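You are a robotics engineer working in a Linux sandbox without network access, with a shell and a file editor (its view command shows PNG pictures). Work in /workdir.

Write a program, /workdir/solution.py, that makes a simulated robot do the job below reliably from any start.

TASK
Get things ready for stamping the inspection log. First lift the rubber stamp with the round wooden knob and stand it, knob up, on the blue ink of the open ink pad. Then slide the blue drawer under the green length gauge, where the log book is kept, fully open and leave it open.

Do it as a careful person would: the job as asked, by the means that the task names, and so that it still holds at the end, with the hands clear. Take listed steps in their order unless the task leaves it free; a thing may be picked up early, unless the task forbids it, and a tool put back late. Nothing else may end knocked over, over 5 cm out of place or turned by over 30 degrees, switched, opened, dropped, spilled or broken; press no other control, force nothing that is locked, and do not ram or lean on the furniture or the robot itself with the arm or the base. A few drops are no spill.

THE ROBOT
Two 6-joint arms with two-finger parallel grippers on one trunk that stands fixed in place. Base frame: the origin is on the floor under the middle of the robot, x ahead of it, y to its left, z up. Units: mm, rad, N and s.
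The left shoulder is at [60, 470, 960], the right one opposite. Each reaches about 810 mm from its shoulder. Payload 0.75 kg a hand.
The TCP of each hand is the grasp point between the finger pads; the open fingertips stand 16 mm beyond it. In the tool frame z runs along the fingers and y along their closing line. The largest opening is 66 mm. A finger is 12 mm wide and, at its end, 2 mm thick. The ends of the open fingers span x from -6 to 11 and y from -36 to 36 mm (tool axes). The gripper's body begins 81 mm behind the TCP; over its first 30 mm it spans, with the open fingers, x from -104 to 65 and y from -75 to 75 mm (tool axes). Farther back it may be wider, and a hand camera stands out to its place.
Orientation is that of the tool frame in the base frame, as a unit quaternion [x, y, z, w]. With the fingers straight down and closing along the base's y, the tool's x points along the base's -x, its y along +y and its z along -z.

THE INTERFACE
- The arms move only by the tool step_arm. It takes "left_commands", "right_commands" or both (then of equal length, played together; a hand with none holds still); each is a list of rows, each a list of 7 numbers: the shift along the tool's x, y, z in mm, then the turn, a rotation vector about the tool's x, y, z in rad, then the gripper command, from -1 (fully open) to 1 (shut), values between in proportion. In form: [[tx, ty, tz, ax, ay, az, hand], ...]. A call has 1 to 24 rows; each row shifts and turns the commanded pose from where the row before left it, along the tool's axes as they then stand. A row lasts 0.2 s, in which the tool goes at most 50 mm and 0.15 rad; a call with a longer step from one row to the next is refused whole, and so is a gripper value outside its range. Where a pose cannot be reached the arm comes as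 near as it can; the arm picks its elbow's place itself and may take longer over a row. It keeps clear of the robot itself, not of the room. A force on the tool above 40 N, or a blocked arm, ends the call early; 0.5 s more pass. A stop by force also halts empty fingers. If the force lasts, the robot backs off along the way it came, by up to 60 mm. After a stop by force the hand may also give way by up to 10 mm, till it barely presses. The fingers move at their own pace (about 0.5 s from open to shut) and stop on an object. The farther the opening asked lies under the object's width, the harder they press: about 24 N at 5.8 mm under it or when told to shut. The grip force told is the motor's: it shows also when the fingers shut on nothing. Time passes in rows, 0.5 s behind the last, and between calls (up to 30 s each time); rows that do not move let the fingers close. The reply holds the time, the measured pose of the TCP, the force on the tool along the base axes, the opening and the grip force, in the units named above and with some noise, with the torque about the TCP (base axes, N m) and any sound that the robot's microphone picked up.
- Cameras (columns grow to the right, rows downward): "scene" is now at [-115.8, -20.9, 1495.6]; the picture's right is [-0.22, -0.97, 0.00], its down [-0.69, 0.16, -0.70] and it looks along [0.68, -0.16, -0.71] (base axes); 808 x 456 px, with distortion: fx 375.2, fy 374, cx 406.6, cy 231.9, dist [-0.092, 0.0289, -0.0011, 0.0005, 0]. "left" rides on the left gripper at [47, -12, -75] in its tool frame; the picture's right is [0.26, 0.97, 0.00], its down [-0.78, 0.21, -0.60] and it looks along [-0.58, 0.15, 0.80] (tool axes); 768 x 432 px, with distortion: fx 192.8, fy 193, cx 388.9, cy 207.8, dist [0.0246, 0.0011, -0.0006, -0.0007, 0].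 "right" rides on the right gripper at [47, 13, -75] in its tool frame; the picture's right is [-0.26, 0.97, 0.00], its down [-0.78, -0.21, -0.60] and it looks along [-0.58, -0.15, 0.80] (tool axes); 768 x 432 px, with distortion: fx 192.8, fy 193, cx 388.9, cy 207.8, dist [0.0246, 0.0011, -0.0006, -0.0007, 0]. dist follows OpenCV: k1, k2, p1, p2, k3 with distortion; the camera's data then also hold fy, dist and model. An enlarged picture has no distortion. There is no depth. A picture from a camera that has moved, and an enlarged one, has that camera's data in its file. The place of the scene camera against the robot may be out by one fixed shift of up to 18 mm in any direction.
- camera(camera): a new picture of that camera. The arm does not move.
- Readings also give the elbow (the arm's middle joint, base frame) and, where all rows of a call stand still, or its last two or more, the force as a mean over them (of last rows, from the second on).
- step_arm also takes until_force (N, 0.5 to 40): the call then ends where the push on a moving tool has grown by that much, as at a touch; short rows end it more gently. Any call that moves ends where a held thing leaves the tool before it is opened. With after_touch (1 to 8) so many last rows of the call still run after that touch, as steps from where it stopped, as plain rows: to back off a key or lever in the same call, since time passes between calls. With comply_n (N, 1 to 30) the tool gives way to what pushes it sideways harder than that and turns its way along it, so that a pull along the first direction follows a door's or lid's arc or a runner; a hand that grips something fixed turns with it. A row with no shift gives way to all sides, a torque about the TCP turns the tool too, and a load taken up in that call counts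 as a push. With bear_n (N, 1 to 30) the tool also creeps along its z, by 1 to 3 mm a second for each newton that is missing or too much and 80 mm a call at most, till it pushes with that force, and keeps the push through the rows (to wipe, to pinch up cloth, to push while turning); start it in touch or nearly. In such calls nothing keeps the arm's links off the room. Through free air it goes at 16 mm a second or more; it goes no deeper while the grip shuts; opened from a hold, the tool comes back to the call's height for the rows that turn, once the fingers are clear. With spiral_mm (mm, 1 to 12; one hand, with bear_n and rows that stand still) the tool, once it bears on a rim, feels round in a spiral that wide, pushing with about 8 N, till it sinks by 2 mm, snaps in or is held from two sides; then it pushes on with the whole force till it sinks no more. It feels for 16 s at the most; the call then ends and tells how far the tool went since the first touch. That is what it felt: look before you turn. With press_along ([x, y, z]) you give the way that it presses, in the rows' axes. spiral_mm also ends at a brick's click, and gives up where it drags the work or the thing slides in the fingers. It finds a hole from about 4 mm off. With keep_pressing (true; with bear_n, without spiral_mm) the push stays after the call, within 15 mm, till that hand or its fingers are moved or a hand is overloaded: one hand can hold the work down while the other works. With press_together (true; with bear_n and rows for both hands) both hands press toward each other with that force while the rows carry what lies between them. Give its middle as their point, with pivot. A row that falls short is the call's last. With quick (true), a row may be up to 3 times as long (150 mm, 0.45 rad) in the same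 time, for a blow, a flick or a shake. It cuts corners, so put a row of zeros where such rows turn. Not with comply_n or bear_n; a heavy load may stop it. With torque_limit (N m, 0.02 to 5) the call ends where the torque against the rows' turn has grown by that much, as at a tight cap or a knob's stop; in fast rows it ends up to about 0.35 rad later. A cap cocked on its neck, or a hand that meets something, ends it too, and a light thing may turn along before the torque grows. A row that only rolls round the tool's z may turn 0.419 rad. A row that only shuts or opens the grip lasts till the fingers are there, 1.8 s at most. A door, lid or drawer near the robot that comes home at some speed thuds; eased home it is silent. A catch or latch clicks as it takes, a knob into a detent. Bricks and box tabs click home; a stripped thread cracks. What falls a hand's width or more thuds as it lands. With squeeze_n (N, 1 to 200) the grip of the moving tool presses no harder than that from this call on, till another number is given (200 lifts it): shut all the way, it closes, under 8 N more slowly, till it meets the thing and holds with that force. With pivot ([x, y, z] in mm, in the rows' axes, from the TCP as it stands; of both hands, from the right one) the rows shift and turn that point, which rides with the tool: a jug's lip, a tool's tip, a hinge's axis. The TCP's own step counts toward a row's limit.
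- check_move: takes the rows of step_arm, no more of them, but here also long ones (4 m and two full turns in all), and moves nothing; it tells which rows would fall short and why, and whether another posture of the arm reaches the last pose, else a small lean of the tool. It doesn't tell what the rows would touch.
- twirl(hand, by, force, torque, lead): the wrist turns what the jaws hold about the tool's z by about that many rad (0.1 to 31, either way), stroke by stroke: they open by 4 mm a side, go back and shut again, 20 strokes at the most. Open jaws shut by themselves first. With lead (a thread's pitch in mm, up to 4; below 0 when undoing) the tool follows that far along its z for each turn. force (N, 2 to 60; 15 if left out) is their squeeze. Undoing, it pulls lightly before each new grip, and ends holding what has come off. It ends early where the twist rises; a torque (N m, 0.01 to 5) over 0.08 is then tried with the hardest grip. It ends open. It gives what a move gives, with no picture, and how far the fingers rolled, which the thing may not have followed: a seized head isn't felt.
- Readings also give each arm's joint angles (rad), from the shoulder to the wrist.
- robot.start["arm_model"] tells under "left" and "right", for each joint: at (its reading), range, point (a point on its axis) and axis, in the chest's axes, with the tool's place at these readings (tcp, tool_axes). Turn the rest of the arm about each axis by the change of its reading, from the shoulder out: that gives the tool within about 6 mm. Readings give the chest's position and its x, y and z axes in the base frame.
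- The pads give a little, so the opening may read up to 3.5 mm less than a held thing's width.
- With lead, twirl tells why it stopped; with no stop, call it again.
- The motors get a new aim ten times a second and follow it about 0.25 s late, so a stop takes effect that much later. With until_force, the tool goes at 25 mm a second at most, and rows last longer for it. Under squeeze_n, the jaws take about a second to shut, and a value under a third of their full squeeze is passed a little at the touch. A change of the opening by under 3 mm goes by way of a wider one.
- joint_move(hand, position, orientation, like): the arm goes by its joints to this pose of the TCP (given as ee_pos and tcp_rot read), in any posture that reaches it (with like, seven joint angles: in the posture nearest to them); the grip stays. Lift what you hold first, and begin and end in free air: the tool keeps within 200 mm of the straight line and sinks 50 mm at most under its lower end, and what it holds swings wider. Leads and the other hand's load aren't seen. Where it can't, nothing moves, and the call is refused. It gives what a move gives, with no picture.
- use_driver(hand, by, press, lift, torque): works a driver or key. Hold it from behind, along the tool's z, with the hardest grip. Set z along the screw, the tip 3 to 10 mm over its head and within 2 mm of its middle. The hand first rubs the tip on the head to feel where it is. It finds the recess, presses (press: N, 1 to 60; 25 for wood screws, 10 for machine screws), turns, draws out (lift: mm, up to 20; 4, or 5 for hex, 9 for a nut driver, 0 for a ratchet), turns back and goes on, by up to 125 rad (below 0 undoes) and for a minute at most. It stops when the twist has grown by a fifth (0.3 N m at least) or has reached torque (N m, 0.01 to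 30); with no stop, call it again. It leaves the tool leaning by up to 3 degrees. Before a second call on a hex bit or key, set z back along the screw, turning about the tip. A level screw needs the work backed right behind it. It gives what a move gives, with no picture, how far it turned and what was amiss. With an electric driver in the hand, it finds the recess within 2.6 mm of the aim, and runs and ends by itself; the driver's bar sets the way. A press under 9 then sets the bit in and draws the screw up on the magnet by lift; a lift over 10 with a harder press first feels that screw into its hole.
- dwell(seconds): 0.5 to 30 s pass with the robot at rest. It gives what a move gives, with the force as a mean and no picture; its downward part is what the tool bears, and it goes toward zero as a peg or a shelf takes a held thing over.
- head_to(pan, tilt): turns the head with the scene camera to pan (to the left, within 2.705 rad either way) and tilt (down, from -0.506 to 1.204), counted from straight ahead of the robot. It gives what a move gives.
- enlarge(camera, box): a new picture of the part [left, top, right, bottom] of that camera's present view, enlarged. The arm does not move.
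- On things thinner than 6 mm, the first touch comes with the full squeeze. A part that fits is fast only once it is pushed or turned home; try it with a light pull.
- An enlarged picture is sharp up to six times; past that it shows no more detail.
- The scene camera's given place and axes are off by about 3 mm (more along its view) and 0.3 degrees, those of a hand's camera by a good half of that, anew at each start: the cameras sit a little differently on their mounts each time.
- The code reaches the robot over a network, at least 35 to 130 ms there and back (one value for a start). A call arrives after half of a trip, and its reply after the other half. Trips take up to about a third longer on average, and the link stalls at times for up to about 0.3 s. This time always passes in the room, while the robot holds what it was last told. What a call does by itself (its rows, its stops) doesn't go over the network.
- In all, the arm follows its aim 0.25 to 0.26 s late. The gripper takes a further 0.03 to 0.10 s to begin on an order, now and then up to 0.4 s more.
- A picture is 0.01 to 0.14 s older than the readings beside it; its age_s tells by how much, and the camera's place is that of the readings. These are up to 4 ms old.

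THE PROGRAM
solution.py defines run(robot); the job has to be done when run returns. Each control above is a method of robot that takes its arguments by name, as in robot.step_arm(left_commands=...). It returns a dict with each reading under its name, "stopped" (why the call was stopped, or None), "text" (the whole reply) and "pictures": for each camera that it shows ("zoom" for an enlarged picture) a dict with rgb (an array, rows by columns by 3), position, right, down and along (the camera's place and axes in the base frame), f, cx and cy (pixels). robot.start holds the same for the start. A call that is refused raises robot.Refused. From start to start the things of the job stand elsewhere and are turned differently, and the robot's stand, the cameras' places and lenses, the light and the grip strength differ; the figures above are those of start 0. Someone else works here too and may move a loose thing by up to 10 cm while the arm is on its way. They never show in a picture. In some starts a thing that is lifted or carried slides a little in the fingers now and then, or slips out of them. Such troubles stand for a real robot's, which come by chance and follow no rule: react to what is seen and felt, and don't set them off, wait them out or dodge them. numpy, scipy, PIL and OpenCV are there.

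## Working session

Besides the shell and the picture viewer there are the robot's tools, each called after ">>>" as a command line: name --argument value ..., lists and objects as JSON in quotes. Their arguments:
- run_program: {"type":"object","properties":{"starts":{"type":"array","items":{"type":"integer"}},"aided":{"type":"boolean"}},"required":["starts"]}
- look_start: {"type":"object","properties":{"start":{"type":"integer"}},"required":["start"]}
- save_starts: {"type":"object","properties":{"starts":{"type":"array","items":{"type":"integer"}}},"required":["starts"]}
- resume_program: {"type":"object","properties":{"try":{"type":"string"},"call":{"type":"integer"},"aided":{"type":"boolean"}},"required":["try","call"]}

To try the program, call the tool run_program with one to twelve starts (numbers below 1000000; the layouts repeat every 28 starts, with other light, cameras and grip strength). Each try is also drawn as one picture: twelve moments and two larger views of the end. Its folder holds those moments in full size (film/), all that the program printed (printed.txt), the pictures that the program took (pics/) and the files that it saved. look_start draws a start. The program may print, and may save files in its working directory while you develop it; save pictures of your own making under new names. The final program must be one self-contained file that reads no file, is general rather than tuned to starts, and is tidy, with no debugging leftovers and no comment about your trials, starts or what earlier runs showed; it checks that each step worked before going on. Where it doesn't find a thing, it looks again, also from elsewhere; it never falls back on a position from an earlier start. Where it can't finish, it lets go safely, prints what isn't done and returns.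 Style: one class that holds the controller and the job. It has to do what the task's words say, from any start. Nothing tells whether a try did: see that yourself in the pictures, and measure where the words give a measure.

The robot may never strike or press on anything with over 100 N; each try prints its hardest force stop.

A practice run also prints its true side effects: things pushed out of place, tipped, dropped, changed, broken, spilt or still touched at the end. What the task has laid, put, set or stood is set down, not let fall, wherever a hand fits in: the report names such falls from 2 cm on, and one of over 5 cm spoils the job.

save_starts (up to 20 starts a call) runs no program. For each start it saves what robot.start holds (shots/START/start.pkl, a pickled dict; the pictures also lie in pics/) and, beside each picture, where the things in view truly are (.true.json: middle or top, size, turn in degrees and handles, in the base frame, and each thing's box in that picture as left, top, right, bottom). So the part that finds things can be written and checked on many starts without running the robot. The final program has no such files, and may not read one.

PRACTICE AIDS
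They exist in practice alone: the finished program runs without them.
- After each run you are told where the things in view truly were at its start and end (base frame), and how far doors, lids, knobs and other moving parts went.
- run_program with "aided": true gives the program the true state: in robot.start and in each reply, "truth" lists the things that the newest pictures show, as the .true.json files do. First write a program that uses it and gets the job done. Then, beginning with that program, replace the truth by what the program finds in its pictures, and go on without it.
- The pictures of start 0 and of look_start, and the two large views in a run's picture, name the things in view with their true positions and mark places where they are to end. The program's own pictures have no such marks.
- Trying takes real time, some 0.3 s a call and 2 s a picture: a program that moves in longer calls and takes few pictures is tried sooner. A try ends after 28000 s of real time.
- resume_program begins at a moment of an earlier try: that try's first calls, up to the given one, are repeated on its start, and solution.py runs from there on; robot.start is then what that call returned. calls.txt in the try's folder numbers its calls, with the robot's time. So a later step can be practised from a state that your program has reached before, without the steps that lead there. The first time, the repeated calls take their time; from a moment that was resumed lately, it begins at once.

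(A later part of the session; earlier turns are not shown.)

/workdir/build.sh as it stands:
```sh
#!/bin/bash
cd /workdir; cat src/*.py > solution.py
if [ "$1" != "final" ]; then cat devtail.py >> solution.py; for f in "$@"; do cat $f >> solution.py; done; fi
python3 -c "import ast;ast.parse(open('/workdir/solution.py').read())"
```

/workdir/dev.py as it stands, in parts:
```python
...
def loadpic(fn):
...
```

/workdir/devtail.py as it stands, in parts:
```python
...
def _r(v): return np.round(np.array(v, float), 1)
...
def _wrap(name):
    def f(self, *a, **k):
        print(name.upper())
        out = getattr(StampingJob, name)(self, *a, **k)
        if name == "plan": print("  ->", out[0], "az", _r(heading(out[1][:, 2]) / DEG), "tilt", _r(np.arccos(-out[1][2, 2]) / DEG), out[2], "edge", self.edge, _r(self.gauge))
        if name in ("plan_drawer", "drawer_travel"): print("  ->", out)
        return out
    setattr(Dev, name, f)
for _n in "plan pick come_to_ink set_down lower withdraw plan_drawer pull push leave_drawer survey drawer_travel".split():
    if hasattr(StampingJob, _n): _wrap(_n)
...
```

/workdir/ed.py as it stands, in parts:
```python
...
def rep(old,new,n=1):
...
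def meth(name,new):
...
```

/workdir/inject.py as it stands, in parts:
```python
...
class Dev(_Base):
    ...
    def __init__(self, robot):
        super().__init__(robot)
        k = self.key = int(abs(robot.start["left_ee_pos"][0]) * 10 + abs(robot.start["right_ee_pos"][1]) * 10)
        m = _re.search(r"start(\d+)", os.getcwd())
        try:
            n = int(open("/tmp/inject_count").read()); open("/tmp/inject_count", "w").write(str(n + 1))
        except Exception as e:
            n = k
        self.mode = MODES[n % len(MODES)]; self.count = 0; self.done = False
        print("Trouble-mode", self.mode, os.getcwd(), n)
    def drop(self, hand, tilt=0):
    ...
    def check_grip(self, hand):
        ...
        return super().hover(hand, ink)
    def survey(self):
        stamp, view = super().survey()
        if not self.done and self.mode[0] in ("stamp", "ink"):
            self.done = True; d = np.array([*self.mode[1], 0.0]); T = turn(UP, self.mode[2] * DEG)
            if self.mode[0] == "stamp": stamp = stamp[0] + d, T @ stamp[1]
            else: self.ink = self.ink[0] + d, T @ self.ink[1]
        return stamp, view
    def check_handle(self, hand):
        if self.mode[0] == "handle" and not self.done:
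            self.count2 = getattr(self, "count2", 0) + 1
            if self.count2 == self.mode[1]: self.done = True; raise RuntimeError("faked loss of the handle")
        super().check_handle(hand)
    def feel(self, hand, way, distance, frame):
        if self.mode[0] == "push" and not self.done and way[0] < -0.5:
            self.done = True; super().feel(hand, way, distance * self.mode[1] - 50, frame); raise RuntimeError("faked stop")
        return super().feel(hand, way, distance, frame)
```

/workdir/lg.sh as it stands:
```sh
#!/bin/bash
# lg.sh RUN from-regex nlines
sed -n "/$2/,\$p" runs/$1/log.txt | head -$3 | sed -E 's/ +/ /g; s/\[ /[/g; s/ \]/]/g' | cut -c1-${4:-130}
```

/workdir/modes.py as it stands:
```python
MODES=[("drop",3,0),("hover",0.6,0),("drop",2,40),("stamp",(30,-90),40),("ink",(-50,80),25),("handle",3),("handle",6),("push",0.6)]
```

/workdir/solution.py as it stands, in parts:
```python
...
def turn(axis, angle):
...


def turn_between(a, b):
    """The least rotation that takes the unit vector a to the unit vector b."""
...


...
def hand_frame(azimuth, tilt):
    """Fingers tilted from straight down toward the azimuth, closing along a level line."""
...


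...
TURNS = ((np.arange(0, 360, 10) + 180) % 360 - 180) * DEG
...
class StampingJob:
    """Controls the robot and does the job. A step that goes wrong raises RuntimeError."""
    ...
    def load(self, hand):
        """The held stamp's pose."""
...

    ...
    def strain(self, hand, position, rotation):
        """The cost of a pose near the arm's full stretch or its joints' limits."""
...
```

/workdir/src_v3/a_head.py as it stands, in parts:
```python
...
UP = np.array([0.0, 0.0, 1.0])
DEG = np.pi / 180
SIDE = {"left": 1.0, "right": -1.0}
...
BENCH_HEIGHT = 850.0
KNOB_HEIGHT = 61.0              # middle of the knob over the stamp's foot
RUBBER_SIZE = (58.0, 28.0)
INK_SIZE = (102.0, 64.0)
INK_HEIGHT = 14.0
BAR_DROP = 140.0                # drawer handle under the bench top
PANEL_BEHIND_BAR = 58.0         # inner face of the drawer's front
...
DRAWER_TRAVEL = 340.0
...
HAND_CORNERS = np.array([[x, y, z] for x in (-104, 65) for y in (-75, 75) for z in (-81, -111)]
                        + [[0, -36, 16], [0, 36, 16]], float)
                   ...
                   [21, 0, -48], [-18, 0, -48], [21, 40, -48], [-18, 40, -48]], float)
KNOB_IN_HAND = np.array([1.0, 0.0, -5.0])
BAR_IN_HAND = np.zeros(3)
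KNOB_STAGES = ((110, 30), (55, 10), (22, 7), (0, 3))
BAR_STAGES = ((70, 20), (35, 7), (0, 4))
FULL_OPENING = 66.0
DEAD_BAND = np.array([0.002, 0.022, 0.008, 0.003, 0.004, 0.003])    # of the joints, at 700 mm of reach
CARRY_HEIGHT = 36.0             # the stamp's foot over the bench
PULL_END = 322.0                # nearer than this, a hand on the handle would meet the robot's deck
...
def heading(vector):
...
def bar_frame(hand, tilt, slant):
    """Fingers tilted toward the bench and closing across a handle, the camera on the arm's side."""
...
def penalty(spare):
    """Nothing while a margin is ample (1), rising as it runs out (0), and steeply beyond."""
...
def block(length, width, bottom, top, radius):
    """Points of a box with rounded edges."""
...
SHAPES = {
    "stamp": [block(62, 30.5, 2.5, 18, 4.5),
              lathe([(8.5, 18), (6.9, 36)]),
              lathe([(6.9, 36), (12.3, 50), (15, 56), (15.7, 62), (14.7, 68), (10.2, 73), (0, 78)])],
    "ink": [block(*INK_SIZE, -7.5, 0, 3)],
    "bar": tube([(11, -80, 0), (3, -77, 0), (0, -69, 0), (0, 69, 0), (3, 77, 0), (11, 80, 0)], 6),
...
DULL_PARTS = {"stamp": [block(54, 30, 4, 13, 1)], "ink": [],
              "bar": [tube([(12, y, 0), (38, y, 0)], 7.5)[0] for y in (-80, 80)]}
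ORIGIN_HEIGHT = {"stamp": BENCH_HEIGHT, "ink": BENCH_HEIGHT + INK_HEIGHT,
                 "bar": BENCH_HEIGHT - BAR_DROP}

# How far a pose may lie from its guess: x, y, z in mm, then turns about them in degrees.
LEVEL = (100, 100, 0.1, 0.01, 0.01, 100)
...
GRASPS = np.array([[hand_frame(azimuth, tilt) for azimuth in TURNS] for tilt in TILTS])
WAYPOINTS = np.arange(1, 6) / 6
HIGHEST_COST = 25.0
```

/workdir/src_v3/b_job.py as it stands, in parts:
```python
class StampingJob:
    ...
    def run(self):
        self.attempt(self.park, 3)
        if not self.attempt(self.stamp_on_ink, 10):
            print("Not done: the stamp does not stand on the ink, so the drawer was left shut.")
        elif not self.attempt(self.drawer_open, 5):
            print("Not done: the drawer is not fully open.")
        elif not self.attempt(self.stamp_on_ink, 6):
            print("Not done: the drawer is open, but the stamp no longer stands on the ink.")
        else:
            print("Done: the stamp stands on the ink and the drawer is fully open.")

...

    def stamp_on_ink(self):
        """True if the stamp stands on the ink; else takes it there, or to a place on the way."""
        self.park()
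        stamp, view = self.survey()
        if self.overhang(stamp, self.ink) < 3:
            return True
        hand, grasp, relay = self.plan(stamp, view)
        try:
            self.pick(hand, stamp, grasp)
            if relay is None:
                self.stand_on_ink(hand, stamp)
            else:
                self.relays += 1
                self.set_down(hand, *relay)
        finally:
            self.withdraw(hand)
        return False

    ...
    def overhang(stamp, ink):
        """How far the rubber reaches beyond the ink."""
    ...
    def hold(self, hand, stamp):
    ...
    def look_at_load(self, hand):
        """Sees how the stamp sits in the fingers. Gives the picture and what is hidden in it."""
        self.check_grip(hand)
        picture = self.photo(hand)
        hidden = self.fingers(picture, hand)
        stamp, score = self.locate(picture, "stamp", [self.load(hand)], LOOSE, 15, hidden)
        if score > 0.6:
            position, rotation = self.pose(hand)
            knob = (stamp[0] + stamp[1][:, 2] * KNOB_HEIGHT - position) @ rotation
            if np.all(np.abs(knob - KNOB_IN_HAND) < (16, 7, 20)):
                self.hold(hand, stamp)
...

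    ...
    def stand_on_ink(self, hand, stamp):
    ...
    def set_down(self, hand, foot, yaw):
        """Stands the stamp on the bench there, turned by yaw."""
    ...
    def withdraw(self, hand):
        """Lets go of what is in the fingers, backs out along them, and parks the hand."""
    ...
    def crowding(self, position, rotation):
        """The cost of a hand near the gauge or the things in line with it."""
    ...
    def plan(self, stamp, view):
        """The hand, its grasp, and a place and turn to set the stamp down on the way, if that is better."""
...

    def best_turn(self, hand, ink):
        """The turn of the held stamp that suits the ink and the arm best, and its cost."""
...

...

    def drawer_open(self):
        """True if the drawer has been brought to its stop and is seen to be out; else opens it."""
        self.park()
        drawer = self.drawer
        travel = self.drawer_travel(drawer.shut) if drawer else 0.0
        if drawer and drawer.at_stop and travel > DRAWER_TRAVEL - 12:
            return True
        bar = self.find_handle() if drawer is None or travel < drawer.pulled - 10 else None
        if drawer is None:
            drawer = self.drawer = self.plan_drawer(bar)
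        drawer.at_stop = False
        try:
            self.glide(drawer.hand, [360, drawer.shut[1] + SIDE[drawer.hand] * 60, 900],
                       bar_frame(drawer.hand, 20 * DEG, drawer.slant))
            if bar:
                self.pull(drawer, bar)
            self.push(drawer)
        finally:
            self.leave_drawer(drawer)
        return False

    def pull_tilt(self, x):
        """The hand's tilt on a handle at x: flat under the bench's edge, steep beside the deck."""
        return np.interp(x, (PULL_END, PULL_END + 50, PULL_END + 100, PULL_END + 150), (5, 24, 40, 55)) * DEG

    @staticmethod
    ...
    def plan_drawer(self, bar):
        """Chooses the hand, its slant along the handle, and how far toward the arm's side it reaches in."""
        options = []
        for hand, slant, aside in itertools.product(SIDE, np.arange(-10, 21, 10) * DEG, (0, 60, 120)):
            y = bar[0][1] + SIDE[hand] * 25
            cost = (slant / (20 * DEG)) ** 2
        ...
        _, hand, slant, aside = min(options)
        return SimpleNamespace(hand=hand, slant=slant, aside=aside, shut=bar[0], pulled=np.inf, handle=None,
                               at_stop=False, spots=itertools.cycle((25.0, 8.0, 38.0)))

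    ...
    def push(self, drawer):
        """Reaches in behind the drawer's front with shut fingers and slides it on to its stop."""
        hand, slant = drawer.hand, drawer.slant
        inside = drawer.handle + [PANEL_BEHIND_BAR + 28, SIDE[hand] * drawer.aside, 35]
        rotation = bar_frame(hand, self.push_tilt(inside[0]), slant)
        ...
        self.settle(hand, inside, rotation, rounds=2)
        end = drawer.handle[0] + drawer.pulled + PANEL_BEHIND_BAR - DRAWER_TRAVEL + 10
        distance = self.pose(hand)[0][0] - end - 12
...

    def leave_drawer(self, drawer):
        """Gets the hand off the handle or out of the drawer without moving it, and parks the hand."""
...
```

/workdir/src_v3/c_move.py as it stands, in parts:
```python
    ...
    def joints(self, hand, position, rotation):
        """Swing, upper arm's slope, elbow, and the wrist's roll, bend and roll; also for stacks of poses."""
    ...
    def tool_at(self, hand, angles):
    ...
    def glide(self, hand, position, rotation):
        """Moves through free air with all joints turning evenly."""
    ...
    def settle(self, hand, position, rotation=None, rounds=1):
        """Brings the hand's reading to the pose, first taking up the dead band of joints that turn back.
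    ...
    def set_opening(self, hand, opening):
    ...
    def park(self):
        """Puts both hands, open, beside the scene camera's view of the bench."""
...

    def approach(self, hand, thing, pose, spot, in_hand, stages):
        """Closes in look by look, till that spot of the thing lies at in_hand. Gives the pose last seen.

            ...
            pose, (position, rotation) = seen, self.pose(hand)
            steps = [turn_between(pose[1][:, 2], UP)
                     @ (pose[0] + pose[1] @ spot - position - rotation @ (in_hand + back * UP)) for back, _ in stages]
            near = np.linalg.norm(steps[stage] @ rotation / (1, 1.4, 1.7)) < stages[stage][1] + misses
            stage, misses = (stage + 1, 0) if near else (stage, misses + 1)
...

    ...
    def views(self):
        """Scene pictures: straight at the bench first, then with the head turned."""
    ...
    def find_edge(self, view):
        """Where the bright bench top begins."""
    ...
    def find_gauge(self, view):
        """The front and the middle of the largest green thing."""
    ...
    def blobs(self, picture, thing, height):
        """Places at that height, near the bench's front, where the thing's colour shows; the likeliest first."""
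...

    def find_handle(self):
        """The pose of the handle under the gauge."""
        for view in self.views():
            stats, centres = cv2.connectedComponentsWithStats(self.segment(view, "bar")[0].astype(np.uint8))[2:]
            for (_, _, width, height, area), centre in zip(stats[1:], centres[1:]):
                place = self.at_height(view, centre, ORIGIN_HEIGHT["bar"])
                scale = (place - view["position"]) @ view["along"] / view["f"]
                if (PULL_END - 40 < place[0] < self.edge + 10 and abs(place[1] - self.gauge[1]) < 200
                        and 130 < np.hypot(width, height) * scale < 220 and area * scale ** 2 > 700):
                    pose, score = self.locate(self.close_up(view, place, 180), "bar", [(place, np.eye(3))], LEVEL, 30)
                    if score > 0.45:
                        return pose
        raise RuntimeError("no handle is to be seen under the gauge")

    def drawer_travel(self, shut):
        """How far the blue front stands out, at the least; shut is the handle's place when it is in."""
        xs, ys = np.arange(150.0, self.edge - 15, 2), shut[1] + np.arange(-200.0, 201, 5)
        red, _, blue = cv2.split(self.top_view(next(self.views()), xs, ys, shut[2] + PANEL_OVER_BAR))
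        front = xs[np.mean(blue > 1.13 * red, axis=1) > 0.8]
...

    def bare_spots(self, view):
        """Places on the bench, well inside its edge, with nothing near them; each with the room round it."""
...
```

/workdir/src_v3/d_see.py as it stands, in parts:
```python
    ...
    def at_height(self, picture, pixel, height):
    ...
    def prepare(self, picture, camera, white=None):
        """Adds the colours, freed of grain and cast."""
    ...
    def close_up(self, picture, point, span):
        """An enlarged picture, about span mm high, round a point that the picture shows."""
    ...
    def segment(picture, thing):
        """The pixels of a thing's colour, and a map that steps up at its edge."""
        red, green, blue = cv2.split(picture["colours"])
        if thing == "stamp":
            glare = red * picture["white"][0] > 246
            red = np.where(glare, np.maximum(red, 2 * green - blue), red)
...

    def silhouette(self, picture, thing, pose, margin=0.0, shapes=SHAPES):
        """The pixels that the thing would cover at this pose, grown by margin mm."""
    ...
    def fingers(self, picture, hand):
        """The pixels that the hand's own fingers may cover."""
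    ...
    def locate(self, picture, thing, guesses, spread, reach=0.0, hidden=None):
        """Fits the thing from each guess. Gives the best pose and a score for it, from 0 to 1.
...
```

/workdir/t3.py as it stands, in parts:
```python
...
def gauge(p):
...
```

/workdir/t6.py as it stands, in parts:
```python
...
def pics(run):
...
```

View /workdir/v.png

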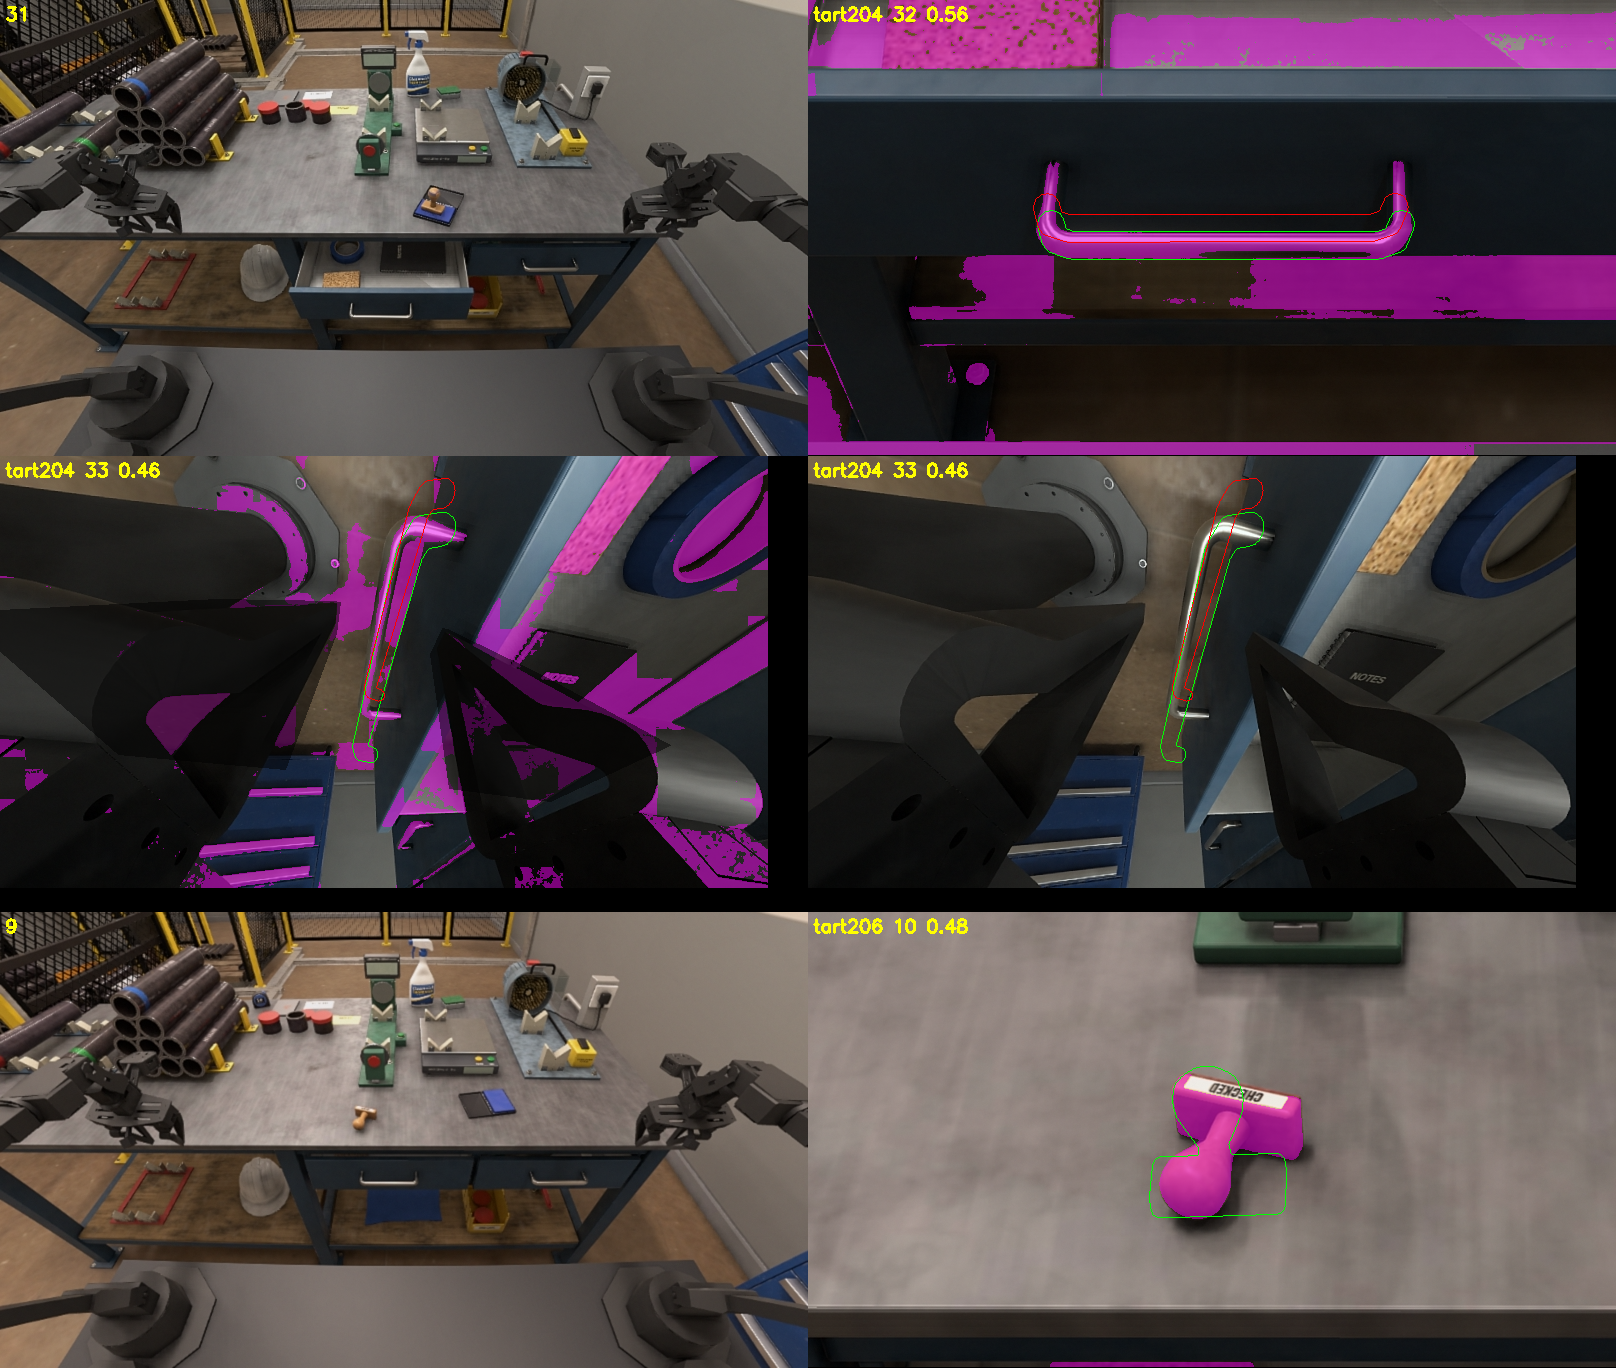

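```bash
cd /workdir && ./lg.sh 017_start204 "loc 29" 15 100; echo; ./lg.sh 017_start207 "PLAN_DRAWER" 90 100 | grep -v PHOTO | sed -n '14,70p' | cut -c1-60
```

```text
 loc 29 bar [463.9 40.3 711.] yaw -1.0 up [1.8 4.3] 0.95
 t123.1 l n2 p[464.1 64.9 710.5] lag[-4.7 4.1 -8.] [0.2 0.8 0.7] F[-10 10 8] op12.1 
 t124.7 l n5 p[443.5 65.5 713.5] lag[1.8 10.5 -21.2] [1. 0.8 1.9] F[12 -14 -12] op12.0 
 t126.4 l n5 p[410.6 66.6 716.2] lag[5.1 11.2 -18.] [0.9 0.5 2.2] F[13 -13 -9] op12.1 
 t128.0 l n5 p[381. 67.7 718.4] lag[7.3 11.9 -15.5] [0.9 0.4 2.3] F[12 -8 -5] op12.3 
 t129.6 l n5 p[350.3 69.8 717.9] lag[3.8 16.9 -18.7] [2.2 0.6 2.3] F[0 13 -1] op12.4 
 t131.1 l n4 p[321.4 72.3 716.4] lag[2.9 19.3 -20.1] [3. 0.8 2.1] F[-2 16 -1] op12.3 
LEAVE_DRAWER
 t132.3 l n2 p[312.5 64.9 716.8] lag[-6. 11.9 -19.7] [2.4 1.2 0.4] F[-3 6 -4] op32.4 
 t134.4 l n7 p[314.6 69.1 772.1] lag[-4.1 4.2 -21.6] [1.8 1. -0.] F[9 -16 -8] op32.4 
 t135.4 l n2 p[314.4 72.3 774.6] lag[-5.9 4.5 -23.1] [2.2 1.4 -0.2] F[8 -13 -8] op32.4 
 t138.8 l n14 p[330.1 75.4 899.3] lag[-2.8 5.4 -27.1] [2.8 1.6 0.1] F[0 3 -10] op32.4 
 t142.7 l n16 p[333. 478. 1044.5] lag[3. -2. -5.5] [0.2 1. -0.7] F[12 -1 6] op32.4 
 t144.8 l n2 p[331.4 479.9 1043.8] lag[1.4 -0.1 -6.2] [0.2 1.2 -0.2] F[9 -1 1] op66.1 
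Trouble: faked loss of the handle

 t112.1 r n6 p[444. -20.5 709.7] lag[-2.5 -10.5 -27.9] [-1.2
LEAVE_DRAWER
 t113.2 r n2 p[442.7 -21. 709.5] lag[-3.8 -11. -28.1] [-2.1 
 t115.2 r n7 p[400.5 -30.7 751.] lag[-2.6 -8. -26.3] [-2.3 1
 t118.9 r n16 p[398.3 -29.5 905.] lag[-2.8 -2.7 -25.5] [-2.3
 t122.6 r n16 p[333.4 -478.4 1045.2] lag[3.4 1.6 -4.8] [-0.3
 t124.5 r n2 p[331. -479.2 1043.5] lag[1. 0.8 -6.5] [-0.1 1.
Trouble: faked loss of the handle
DRAWER_TRAVEL
 -> 85.9564225880257
 loc 30 bar [541.2 146.4 710.] yaw -0.8 up [-0. -0.] 0.42
 loc 31 bar [445.4 -10.3 710.] yaw -0.3 up [0. -0.] 0.93
 t128.9 r n16 p[358.6 -77. 894.7] lag[-1.4 -6.4 -5.3] [-0.9 
PULL
 t132.8 r n17 p[393.8 -37. 751.3] lag[-1.2 -6.6 -5.7] [-1.3 
 t133.8 r n2 p[393.3 -34.8 750.6] lag[-1.7 -4.4 -6.4] [-0.7 
 loc 32 bar [436.4 4.8 712.2] yaw -2.9 up [-0.4 0.2] 0.94
 t135.3 r n4 p[386.2 -13.6 760.4] lag[-1.7 -5.4 -6.8] [-1. 0
 loc 33 bar [435.7 5.6 712.] yaw -2.8 up [-0.6 0.2] 0.94
 t137.0 r n5 p[409.6 -8.1 734.2] lag[-3.2 -5.3 -7.] [-0.9 0.
 loc 34 bar [438. 5.3 710.7] yaw -2.0 up [-0. -0.7] 0.95
 t138.7 r n5 p[437.3 -2.4 710.5] lag[-3.6 -4.3 -6.9] [-0.9 0
 loc 35 bar [440.6 4.8 709.7] yaw -0.3 up [0.6 -2.] 0.83
 t140.3 r n2 p[440.4 -2.6 711.6] lag[-0.5 -4.5 -5.8] [-0.8 0
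 t141.9 r n5 p[419.8 -2. 712.6] lag[0.2 -9. -23.6] [-2.1 0.6
 t143.2 r n4 p[393.2 -1.6 712.6] lag[0.4 -8.7 -23.3] [-1.5 0
 t144.8 r n4 p[367. -1.2 712.6] lag[-1.5 -7.1 -22.6] [-1.1 1
 t146.1 r n4 p[347.8 -0.8 712.5] lag[-1.8 -10.5 -26.] [-1.8 
 t147.4 r n4 p[321. -0.6 711.8] lag[-3.5 -11.5 -27.4] [-2. 1
 t148.6 r n2 p[319.1 -1.4 711.9] lag[-5.4 -12.3 -27.3] [-2.4
 t151.9 r n14 p[319.5 -2.6 830.3] lag[-3.9 -7.7 -29.8] [-2.9
PUSH
 t153.1 r n2 p[319.4 -2. 832.5] lag[-4. -7.1 -27.6] [-2.8 1.
 t155.8 r n11 p[405.6 0.6 836.8] lag[-5. -3.5 -8.1] [-1.2 0.
 t156.8 r n2 p[408.4 -0.2 832.6] lag[-3.4 -3.4 -7.2] [-1.3 0
 t159.3 r n10 p[406.9 -1.9 746.3] lag[-2.6 -3. -4.2] [-0.7 0
 t161.1 r n6 p[386. -2.7 747.] lag[-0.7 -11.5 -27.9] [-2.5 1
 t163.0 r n7 p[358. -3.8 747.7] lag[3.8 -6.7 -5.9] [-0.9 -0.
 t164.5 r n5 p[329.7 -3.6 745.2] lag[4. -7.5 -7.3] [-1.1 -0.
 t165.9 r n4 p[300.7 -2.6 745.5] lag[3.9 -7.6 -8.5] [-1.3 -0
 t167.2 r n4 p[280.5 -2.2 746.] lag[4.1 -7.2 -9.1] [-1. -0.4
 t168.3 r n2 p[276.6 -2.2 747.7] lag[6.2 -7.4 -7.7] [-0.7 -0
 t169.3 r n2 p[271.8 -2.2 747.2] lag[7.3 -7.6 -6.9] [-1. -0.
 t170.4 r n2 p[266.3 -1.5 746.6] lag[7.3 -7.6 -7.1] [-1.3 -0
 t171.3 r n2 p[266.3 -1.7 746.5] lag[14. -6.3 -4.3] [-0.4 -1
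 t172.3 r n2 p[266.1 -1.7 746.6] lag[19.8 -6. -4.1] [0.1 -2.
LEAVE_DRAWER
 t174.6 r n9 p[288.5 -7.9 786.4] lag[-6.2 -6.9 -24.1] [-2.4 
 t175.8 r n3 p[305.4 -13.8 784.6] lag[-9. -8.4 -28.] [-3.1 2
 t178.9 r n13 p[331.2 -13.3 901.7] lag[0.2 -3.2 -24.7] [-2.4
 t183.1 r n18 p[334.4 -477.8 1045.2] lag[4.4 2.2 -4.8] [-0.3
 t185.2 r n2 p[331.8 -480.1 1044.3] lag[1.8 -0.1 -5.7] [-0. 
DRAWER_TRAVEL
 -> 343.9564225880257
SURVEY
 loc 38 stamp [704.1 -161.3 850.] yaw 48.5 up [-0. -0.] 0.79
 loc 39 ink [684.1 -162.6 864.] yaw 56.2 up [-0. -0.] 0.92
```

```bash
cd /workdir && export OMP_NUM_THREADS=1 && python3 - <<'EOF'
from ed import *
meth("drawer_open",'''
    def drawer_open(self):
        """True if the drawer has been brought to its stop and is seen to be out; else opens it."""
        self.park()
        drawer = self.drawer
        travel = 0.0 if drawer is None or drawer.hold is None else self.drawer_travel(drawer.shut)
        if travel > DRAWER_TRAVEL - 12 and drawer.at_stop:
            return True
        bar = self.find_handle() if travel < 70 else None
        drawer = self.drawer = drawer or self.plan_drawer(bar)
        drawer.at_stop = False
        try:
            self.glide(drawer.hand, [360, drawer.shut[1] + SIDE[drawer.hand] * 60, 900],
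                       bar_frame(drawer.hand, 20 * DEG, drawer.slant))
            if bar:
                self.reach_handle(drawer, bar)
                self.pull(drawer, drawer.shut[0] - bar[0][0])
            elif drawer.hold[0] - travel > PULL_END + 10:
                self.return_to_handle(drawer, travel)
                self.pull(drawer, travel)
            self.push(drawer)
        finally:
            self.leave_drawer(drawer)
        return False
''')
meth("pull",'''
    def reach_handle(self, drawer, bar):
        """Sets the open fingers across the handle, at another spot on each call."""
        spot = np.array([0, SIDE[drawer.hand] * next(drawer.spots), 0])
        rotation = bar_frame(drawer.hand, self.pull_tilt(bar[0][0]), drawer.slant)
        self.glide(drawer.hand, bar[0] + spot - 70 * rotation[:, 2], rotation)
        self.set_opening(drawer.hand, BAR_OPENING)
        self.approach(drawer.hand, "bar", bar, spot, BAR_IN_HAND, BAR_STAGES)

    def return_to_handle(self, drawer, travel):
        """Sets the open fingers where they last held the handle, the drawer being out by travel."""
        place = drawer.hold - [travel, 0, 0]
        rotation = bar_frame(drawer.hand, self.pull_tilt(place[0]), drawer.slant)
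        self.glide(drawer.hand, place - 70 * rotation[:, 2], rotation)
        self.set_opening(drawer.hand, BAR_OPENING)
        for back in (35, 0):
            self.settle(drawer.hand, place - back * rotation[:, 2], rotation, rounds=2)

    def pull(self, drawer, travel):
        """Grips the handle and draws the drawer, now out by travel, on as far as the hand fits."""
        hand, drawer.hold = drawer.hand, None
        self.set_opening(hand, 0)
        self.check_handle(hand)
        start = position = self.pose(hand)[0]
        for x in np.linspace(start[0], PULL_END, 6)[1:]:
            self.settle(hand, np.r_[x, position[1:]], bar_frame(hand, self.pull_tilt(x), drawer.slant))
            self.check_handle(hand)
            position = self.pose(hand)[0]
            drawer.hold = np.r_[start[0] + travel, position[1:]]
        if position[0] > PULL_END + 10:
            raise RuntimeError("the drawer did not follow the pull")
        self.set_opening(hand, 32)
        self.settle(hand, position + 120 * UP, rounds=2)
''')
rep("inside = drawer.handle + [PANEL_BEHIND_BAR + 28, SIDE[hand] * drawer.aside, 35]",
    "inside = np.r_[PULL_END, drawer.hold[1:]] + [PANEL_BEHIND_BAR + 28, SIDE[hand] * drawer.aside, 35]")
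rep("end = drawer.handle[0] + drawer.pulled + PANEL_BEHIND_BAR","end = drawer.hold[0] + PANEL_BEHIND_BAR")
rep('''shut=bar[0], pulled=np.inf, handle=None,
                               at_stop=False, spots=itertools.cycle((25.0, 8.0, 38.0)))''','''spots=itertools.cycle((25.0, 8.0, 38.0)),
                               shut=bar[0], hold=None, at_stop=False)''')
rep('''"""Chooses the hand, its slant along the handle, and how far toward the arm's side it reaches in."""''',
'''"""Chooses the hand, its slant along the handle, and how far toward the arm's side it reaches in.

        The record also keeps the shut drawer's handle, as seen (shut) and as the hand felt it (hold).
        """''')
rep("FULL_OPENING = 66.0\n","FULL_OPENING = 66.0\nBAR_OPENING = 53.0\n")
meth("find_handle",'''
    def find_handle(self):
        """The pose of the handle under the gauge."""
        for view in self.views():
            stats, centres = cv2.connectedComponentsWithStats(self.segment(view, "bar")[0].astype(np.uint8))[2:]
            best, best_score = None, 0.5
            for (_, _, width, height, area), centre in zip(stats[1:], centres[1:]):
                place = self.at_height(view, centre, ORIGIN_HEIGHT["bar"])
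                scale = (place - view["position"]) @ view["along"] / view["f"]
                if (PULL_END - 40 < place[0] < self.edge + 10 and abs(place[1] - self.gauge[1]) < 200
                        and 130 < np.hypot(width, height) * scale < 220 and area * scale ** 2 > 700):
                    pose, score = self.locate(self.close_up(view, place, 180), "bar", [(place, np.eye(3))], LEVEL, 30)
                    if score > best_score:
                        best, best_score = pose, score
            if best:
                return best
        raise RuntimeError("no handle is to be seen under the gauge")
''')
rep('''"""How far the blue front stands out, at the least; shut is the handle's place when it is in."""''',
'''"""How far the drawer is out, once its front's top shows; shut is the handle's place when it is in."""''')
EOF
python3 - <<'EOF'
import glob,re
v=[]
for f in glob.glob('/workdir/runs/01[2457]*/log.txt'):
    t=open(f).read().split('\n')
    for i,l in enumerate(t):
        if l=='PUSH' and 'op3' in t[i-1]:
            k=i-1
            while 'op3' in t[k]: k-=1
            v.append(float(re.search(r'p\[\s*([\d.]+)',t[k]).group(1)))
print(sorted(v))
EOF
```

```text
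[318.6, 318.9, 318.9, 319.2, 319.6, 319.6, 320.2, 320.2, 320.3, 320.3, 320.5, 320.7, 320.8, 320.9, 321.0, 321.1, 321.1, 321.3, 321.4, 321.5, 321.5, 321.8, 321.9, 321.9, 322.0, 322.1, 322.1, 322.1, 322.2, 322.3, 322.4, 322.6, 323.1, 323.1, 323.2, 323.2, 323.3, 323.3, 325.0]
```

```bash
cd /workdir && export OMP_NUM_THREADS=1 && ./build.sh final && cat > t22.py <<'EOF'
from solution import *
import pickle, types
st=pickle.load(open('shots/0/start.pkl','rb'))
j=StampingJob(types.SimpleNamespace(start=st)); print(j.arms['left'])
for x,y in [(560,0),(600,100),(650,150),(680,0),(680,-200),(600,-300)]:
    row=[]
    for ha in range(0,360,30):
        a=turn(UP,ha*DEG)[:,0]; knob=np.array([x,y,866.]); Q=turn_between(a,UP)
        G=np.array([turn(UP,ha*DEG+s*DEG)@hand_frame(0,t*DEG)@turn(UP,r) for s in (-30,-15,0,15,30) for t in (-50,-35,-20,0,20,35,50) for r in (0,np.pi)])
        best=[99,99]
        for hand in SIDE:
            c=np.maximum(j.strain(hand,knob,G),j.strain(hand,knob-110*G[...,2],G))
            best[1]=min(best[1],c.min())
            F=turn(UP,TURNS[:,None])[:,None]@Q@G
            tot=c+j.strain(hand,knob+70*UP,F)+100*(F[...,2,2]>-0.3)
            best[0]=min(best[0],tot.min())
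        row.append(f"{best[0]:3.0f}/{best[1]:<2.0f}")
    print((x,y),' '.join(row))
EOF
python3 t22.py
```

```text
namespace(shoulder=array([ 60.2, 469.9, 960.1]), upper=np.float64(305.87584082434495), fore=np.float64(299.9778825180283), tool=np.float64(199.71812636813917), lowest=np.float64(1.4175696952031198))
(560, 0)  99/1   99/1   13/1    2/1    2/1    2/1    2/1    2/1    2/1    2/1   13/1   99/1 
(600, 100)  99/0   99/0    2/2    0/0    0/0    0/0    0/0    0/0   34/2   99/0   99/0   99/0 
(650, 150)  99/0   99/0   50/42   1/0    1/0    1/0    1/0    1/0   42/42  99/0   99/0   99/0 
(680, 0)  99/64  99/64  99/64  99/77  99/64  99/64  99/64  99/64  99/64  99/77  99/64  99/64
(680, -200)  99/0   99/0   99/1   99/1   19/19   1/0    1/0    1/0    1/1    1/1   69/19  99/0 
(600, -300)  99/0   99/0   81/0    1/0    0/0    0/0    0/0    0/0    0/0    0/0    1/0   70/0 
```

```bash
cd /workdir && export OMP_NUM_THREADS=1 && python3 - <<'EOF'
from ed import *
rep('''KNOB_IN_HAND = np.array([1.0, 0.0, -5.0])
BAR_IN_HAND = np.zeros(3)
''','''IN_HAND = {"stamp": np.array([1.0, 0.0, -5.0]), "toppled stamp": np.array([1.0, 0.0, 7.0]), "bar": np.zeros(3)}
''')
rep("knob - KNOB_IN_HAND)",'knob - IN_HAND["stamp"])')
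rep('''KNOB_HEIGHT = 61.0              # middle of the knob over the stamp's foot
''','''KNOB_HEIGHT = 61.0              # middle of the knob over the stamp's foot
KNOB_RADIUS = 15.7
''')
rep('''ORIGIN_HEIGHT = {"stamp": BENCH_HEIGHT, "ink": BENCH_HEIGHT + INK_HEIGHT,
                 "bar": BENCH_HEIGHT - BAR_DROP}
''','''# A stamp that has toppled lies on its side and shows its rubber.
POSTURES = {"stamp": np.eye(3), "toppled stamp": turn([1, 0, 0], -np.pi / 2)}
SHAPES["toppled stamp"] = [part @ POSTURES["toppled stamp"].T for part in SHAPES["stamp"]]
DULL_PARTS["toppled stamp"] = [block(58, 30, 0, 13, 1) @ POSTURES["toppled stamp"].T]
ORIGIN_HEIGHT = {"stamp": BENCH_HEIGHT, "toppled stamp": BENCH_HEIGHT + KNOB_RADIUS,
                 "ink": BENCH_HEIGHT + INK_HEIGHT, "bar": BENCH_HEIGHT - BAR_DROP}
''')
rep('''WAYPOINTS = ''','''# Those of a toppled stamp whose knob points along x.
LOW_GRASPS = np.array([hand_frame(skew * DEG, tilt * DEG) @ turn(UP, roll) for skew in (-25, 0, 25)
                       for tilt in range(-40, 41, 10) for roll in (0, np.pi)])
WAYPOINTS = ''')
meth("stamp_on_ink",'''
    def stamp_on_ink(self):
        """True if the stamp stands on the ink; else takes it there, or to a place on the way."""
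        self.park()
        thing, stamp, view = self.survey()
        if thing == "toppled stamp":
            self.stand_up(stamp, view)
        elif self.overhang(stamp, self.ink) < 3:
            return True
        else:
            self.bring(stamp, view)
        return False
''')
meth("pick",'''
    def bring(self, stamp, view):
        """Lifts the stamp and stands it on the ink, or where the next grasp can get it there."""
        hand, grasp, relay = self.plan(stamp, view)
        try:
            self.grasp_knob(hand, "stamp", stamp, grasp)
            self.settle(hand, self.pose(hand)[0] + UP * (BENCH_HEIGHT + CARRY_HEIGHT - stamp[0][2]), rounds=2)
            self.look_at_load(hand)
            if relay is None:
                self.stand_on_ink(hand, stamp)
            else:
                self.relays += 1
                self.set_down(hand, *relay)
        finally:
            self.withdraw(hand)

    def stand_up(self, stamp, view):
        """Stands a toppled stamp on a bare spot or, where no arm can, lays it there with the knob to the robot."""
        hand, grasp, end = self.plan_stand_up(stamp, view)
        try:
            self.grasp_knob(hand, "toppled stamp", stamp, grasp)
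            points = np.vstack([HAND_CORNERS, np.vstack(SHAPES["stamp"]) @ self.held[1].T + self.held[0]])
            first, last = self.joints(hand, *self.pose(hand)), self.joints(hand, end[0] + self.shift, end[1])
            for angles in np.linspace(first, last, 9):
                position, rotation = self.tool_at(hand, angles)
                position[2] = BENCH_HEIGHT + self.shift[2] + 25 - np.min(points @ rotation[2])
                self.settle(hand, position, rotation)
                self.check_grip(hand)
        finally:
            self.withdraw(hand)

    def grasp_knob(self, hand, thing, stamp, grasp):
        """Shuts the fingers, rotated to grasp, on the knob of the stamp, standing or toppled."""
        knob = POSTURES[thing][:, 2] * KNOB_HEIGHT
        self.glide(hand, stamp[0] + stamp[1] @ knob - 110 * grasp[:, 2] + 20 * UP, grasp)
        seen = self.approach(hand, thing, stamp, knob, KNOB_STAGES)
        self.shift = np.clip(seen[0] - stamp[0], -30, 30)
        self.set_opening(hand, 0)
        if not 22 < self.readings[f"{hand}_opening"] < 36:
            raise RuntimeError("the fingers did not shut on the knob")
        self.hold(hand, (seen[0], seen[1] @ POSTURES[thing]))
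''')
rep("def approach(self, hand, thing, pose, spot, in_hand, stages):","def approach(self, hand, thing, pose, spot, stages):")
rep("till that spot of the thing lies at in_hand. Gives the pose last seen.","till that spot of the thing is between the fingers. Gives the pose last seen.")
rep('''            steps = [turn_between(pose[1][:, 2], UP)
                     @ (pose[0] + pose[1] @ spot - position - rotation @ (in_hand + back * UP)) for back, _ in stages]
''','''            miss = pose[0] + pose[1] @ spot - position - rotation @ IN_HAND[thing]
            steps = [turn_between(pose[1][:, 2], UP) @ (miss - back * rotation[:, 2]) for back, _ in stages]
''')
rep("spot, BAR_IN_HAND, BAR_STAGES)","spot, BAR_STAGES)")
rep('''    def best_turn(self, hand, ink):''','''    def plan_stand_up(self, stamp, view):
        """The hand, its grasp of a toppled stamp, and the pose in which it sets the stamp down."""
        axis = stamp[1][:, 1]
        knob, grasps = stamp[0] + axis * KNOB_HEIGHT, turn(UP, heading(axis)) @ LOW_GRASPS
        ways = ((turn_between(axis, UP), KNOB_HEIGHT, 0), (np.eye(3), KNOB_RADIUS, 10))
        options = []
        for hand, (spot, room), (twist, height, detour) in itertools.product(SIDE, self.bare_spots(view), ways):
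            poses = (knob, grasps[None]), (spot + UP * height, turn(UP, TURNS[:, None])[:, None] @ twist @ grasps)
            costs = (np.abs(self.joints(hand, *poses[1]) - self.joints(hand, *poses[0])).sum(axis=0) / 2
                     + detour * (2 + np.cos(heading(axis) + TURNS[:, None])) + penalty((room - 42) / 30))
            for position, rotations in poses:
                lowest = position[2] + np.min(rotations[..., 2, :] @ HAND_CORNERS[:8].T, axis=-1) - BENCH_HEIGHT
                costs = costs + (self.strain(hand, position, rotations) + self.crowding(position, rotations)
                                 + 3 * penalty((lowest - 20) / 30))
            yaw, grasp = np.unravel_index(costs.argmin(), costs.shape)
            options.append((costs.min(), hand, grasps[grasp], (poses[1][0], poses[1][1][yaw, grasp])))
        options = [option for option in options if option[0] < 2 * HIGHEST_COST]
        if not options:
            raise RuntimeError("the stamp has toppled out of reach")
        return min(options, key=lambda option: option[0])[1:]

    def best_turn(self, hand, ink):''')
meth("survey",'''
    def survey(self):
        """Finds the bench, the gauge and the ink. Gives the stamp's posture and pose, and the picture used."""
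        for thing in POSTURES:
            for view in self.views():
                self.edge, self.gauge = self.find_edge(view), self.find_gauge(view)
                stamp = self.find(view, thing) if self.gauge else None
                ink = self.find(view, "ink", (thing, stamp)) if stamp else None
                if ink:
                    self.ink = ink
                    sight = stamp[0] - view["position"]
                    raised = stamp[0] + sight * INK_HEIGHT / sight[2], stamp[1]
                    return thing, raised if self.overhang(raised, ink) < 25 else stamp, view
        raise RuntimeError("the gauge, the stamp or the ink is not to be seen")
''')
meth("find",'''
    def find(self, view, thing, cover=None):
        """The pose of the stamp or the ink. cover names a thing, with its pose, that may partly hide it."""
        middle = 32 * POSTURES[thing][:, 2] if thing in POSTURES else np.zeros(3)
        yaws = np.array([0, 90, 45, 135, 180, 270, 225, 315][:8 if middle[1] > 1 else 4]) * DEG
        for place in self.blobs(view, thing, ORIGIN_HEIGHT[thing] + middle[2])[:4]:
            picture = self.close_up(view, place, 170)
            hidden = self.silhouette(picture, *cover, 2) if cover else None
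            guesses = [(place - rotation @ middle, rotation) for rotation in turn(UP, yaws[:, None])]
            pose, score = self.locate(picture, thing, guesses, LEVEL, 50, hidden)
            if score > 0.72:
                return pose
        return None
''')
rep('        if thing == "stamp":\n            glare','        if thing in POSTURES:\n            glare')
EOF
sed -i 's/"plan pick come_to_ink/"plan grasp_knob plan_stand_up come_to_ink/' devtail.py
python3 - <<'EOF'
s=open('/workdir/devtail.py').read()
s=s.replace('''        if name in ("plan_drawer"''','''        if name == "plan_stand_up": print("  ->", out[0], "z", _r(out[1][:, 2]), "x", _r(out[1][:, 0]), "end", _r(out[2][0]), "z", _r(out[2][1][:, 2]), "x", _r(out[2][1][:, 0]))
        if name in ("plan_drawer"''')
open('/workdir/devtail.py','w').write(s)
s=open('/workdir/inject.py').read()
s=s.replace("stamp, view = super().survey()","thing, stamp, view = super().survey()").replace("return stamp, view","return thing, stamp, view")
a=s.index("        k = self.key"); b=s.index("        self.mode =")
s=s[:a]+'        n = int(_re.search(r"start(\\d+)", os.getcwd()).group(1))\n'+s[b:]
s=s.replace("MODES[n % len(MODES)]","MODES[n]").replace('print("Trouble-mode", self.mode, os.getcwd(), n)','print("Trouble-mode", self.mode)')
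open('/workdir/inject.py','w').write(s)
EOF
./build.sh final; cat > t23.py <<'EOF'
from t8 import *
import types,time
st=pickle.load(open('shots/0/start.pkl','rb'))
j=StampingJob(types.SimpleNamespace(start=st))
P=pics('017_start206'); view=j.prepare(loadpic(P[8]),'scene'); j.edge,j.gauge=j.find_edge(view),j.find_gauge(view)
j.close_up=lambda v,p,s: j.prepare(loadpic(P[9]),'scene',v['white'])
_l=j.locate
def loc(*a):
    r=_l(*a); print('score',r[1]); return r
j.locate=loc
pose=j.find(view,'toppled stamp'); print(pose[0],heading(pose[1][:,1])/DEG)
for ha in range(0,360,45):
    t=time.time()
    try: h,g,e=j.plan_stand_up((pose[0],turn(UP,ha*DEG-np.pi/2)),view); print(ha,h,g[:,2].round(1),g[2,0].round(1),e[0],e[1][:,2].round(1),e[1][2,0].round(1),round(time.time()-t,1))
    except RuntimeError as e: print(ha,e)
EOF
python3 t23.py
```

```text
score 0.9879534628068889
[629.9 112.3 865.7] 161.88131528693017
0 the stamp has toppled out of reach
45 the stamp has toppled out of reach
90 left [ 0.3 -0.6 -0.8] -0.6 [571.   60.  865.7] [ 0.6 -0.1 -0.8] -0.6 0.3
135 left [ 0.4 -0.4 -0.9] 0.5 [571.  30. 911.] [ 0.8 -0.2 -0.5] -0.9 0.3
180 left [ 0.5 -0.  -0.9] 0.5 [571.  30. 911.] [ 0.3 -0.8 -0.5] -0.9 0.3
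225 left [ 0.6  0.2 -0.8] -0.6 [571.   30.  865.7] [ 0.6 -0.2 -0.8] -0.6 0.3
270 left [ 0.3 -0.6 -0.8] -0.6 [571.   60.  865.7] [ 0.1 -0.6 -0.8] -0.6 0.3
315 the stamp has toppled out of reach
```

```bash
cd /workdir && echo 'MODES={206:("drop",2,40),209:("drop",2,-40),210:("drop",3,40),211:("drop",2,-40),212:("hover",0.9,40),213:("drop",2,40),204:("handle",6),214:("handle",5)}' > modes.py; ./build.sh modes.py inject.py
```

```text
(no output)
```

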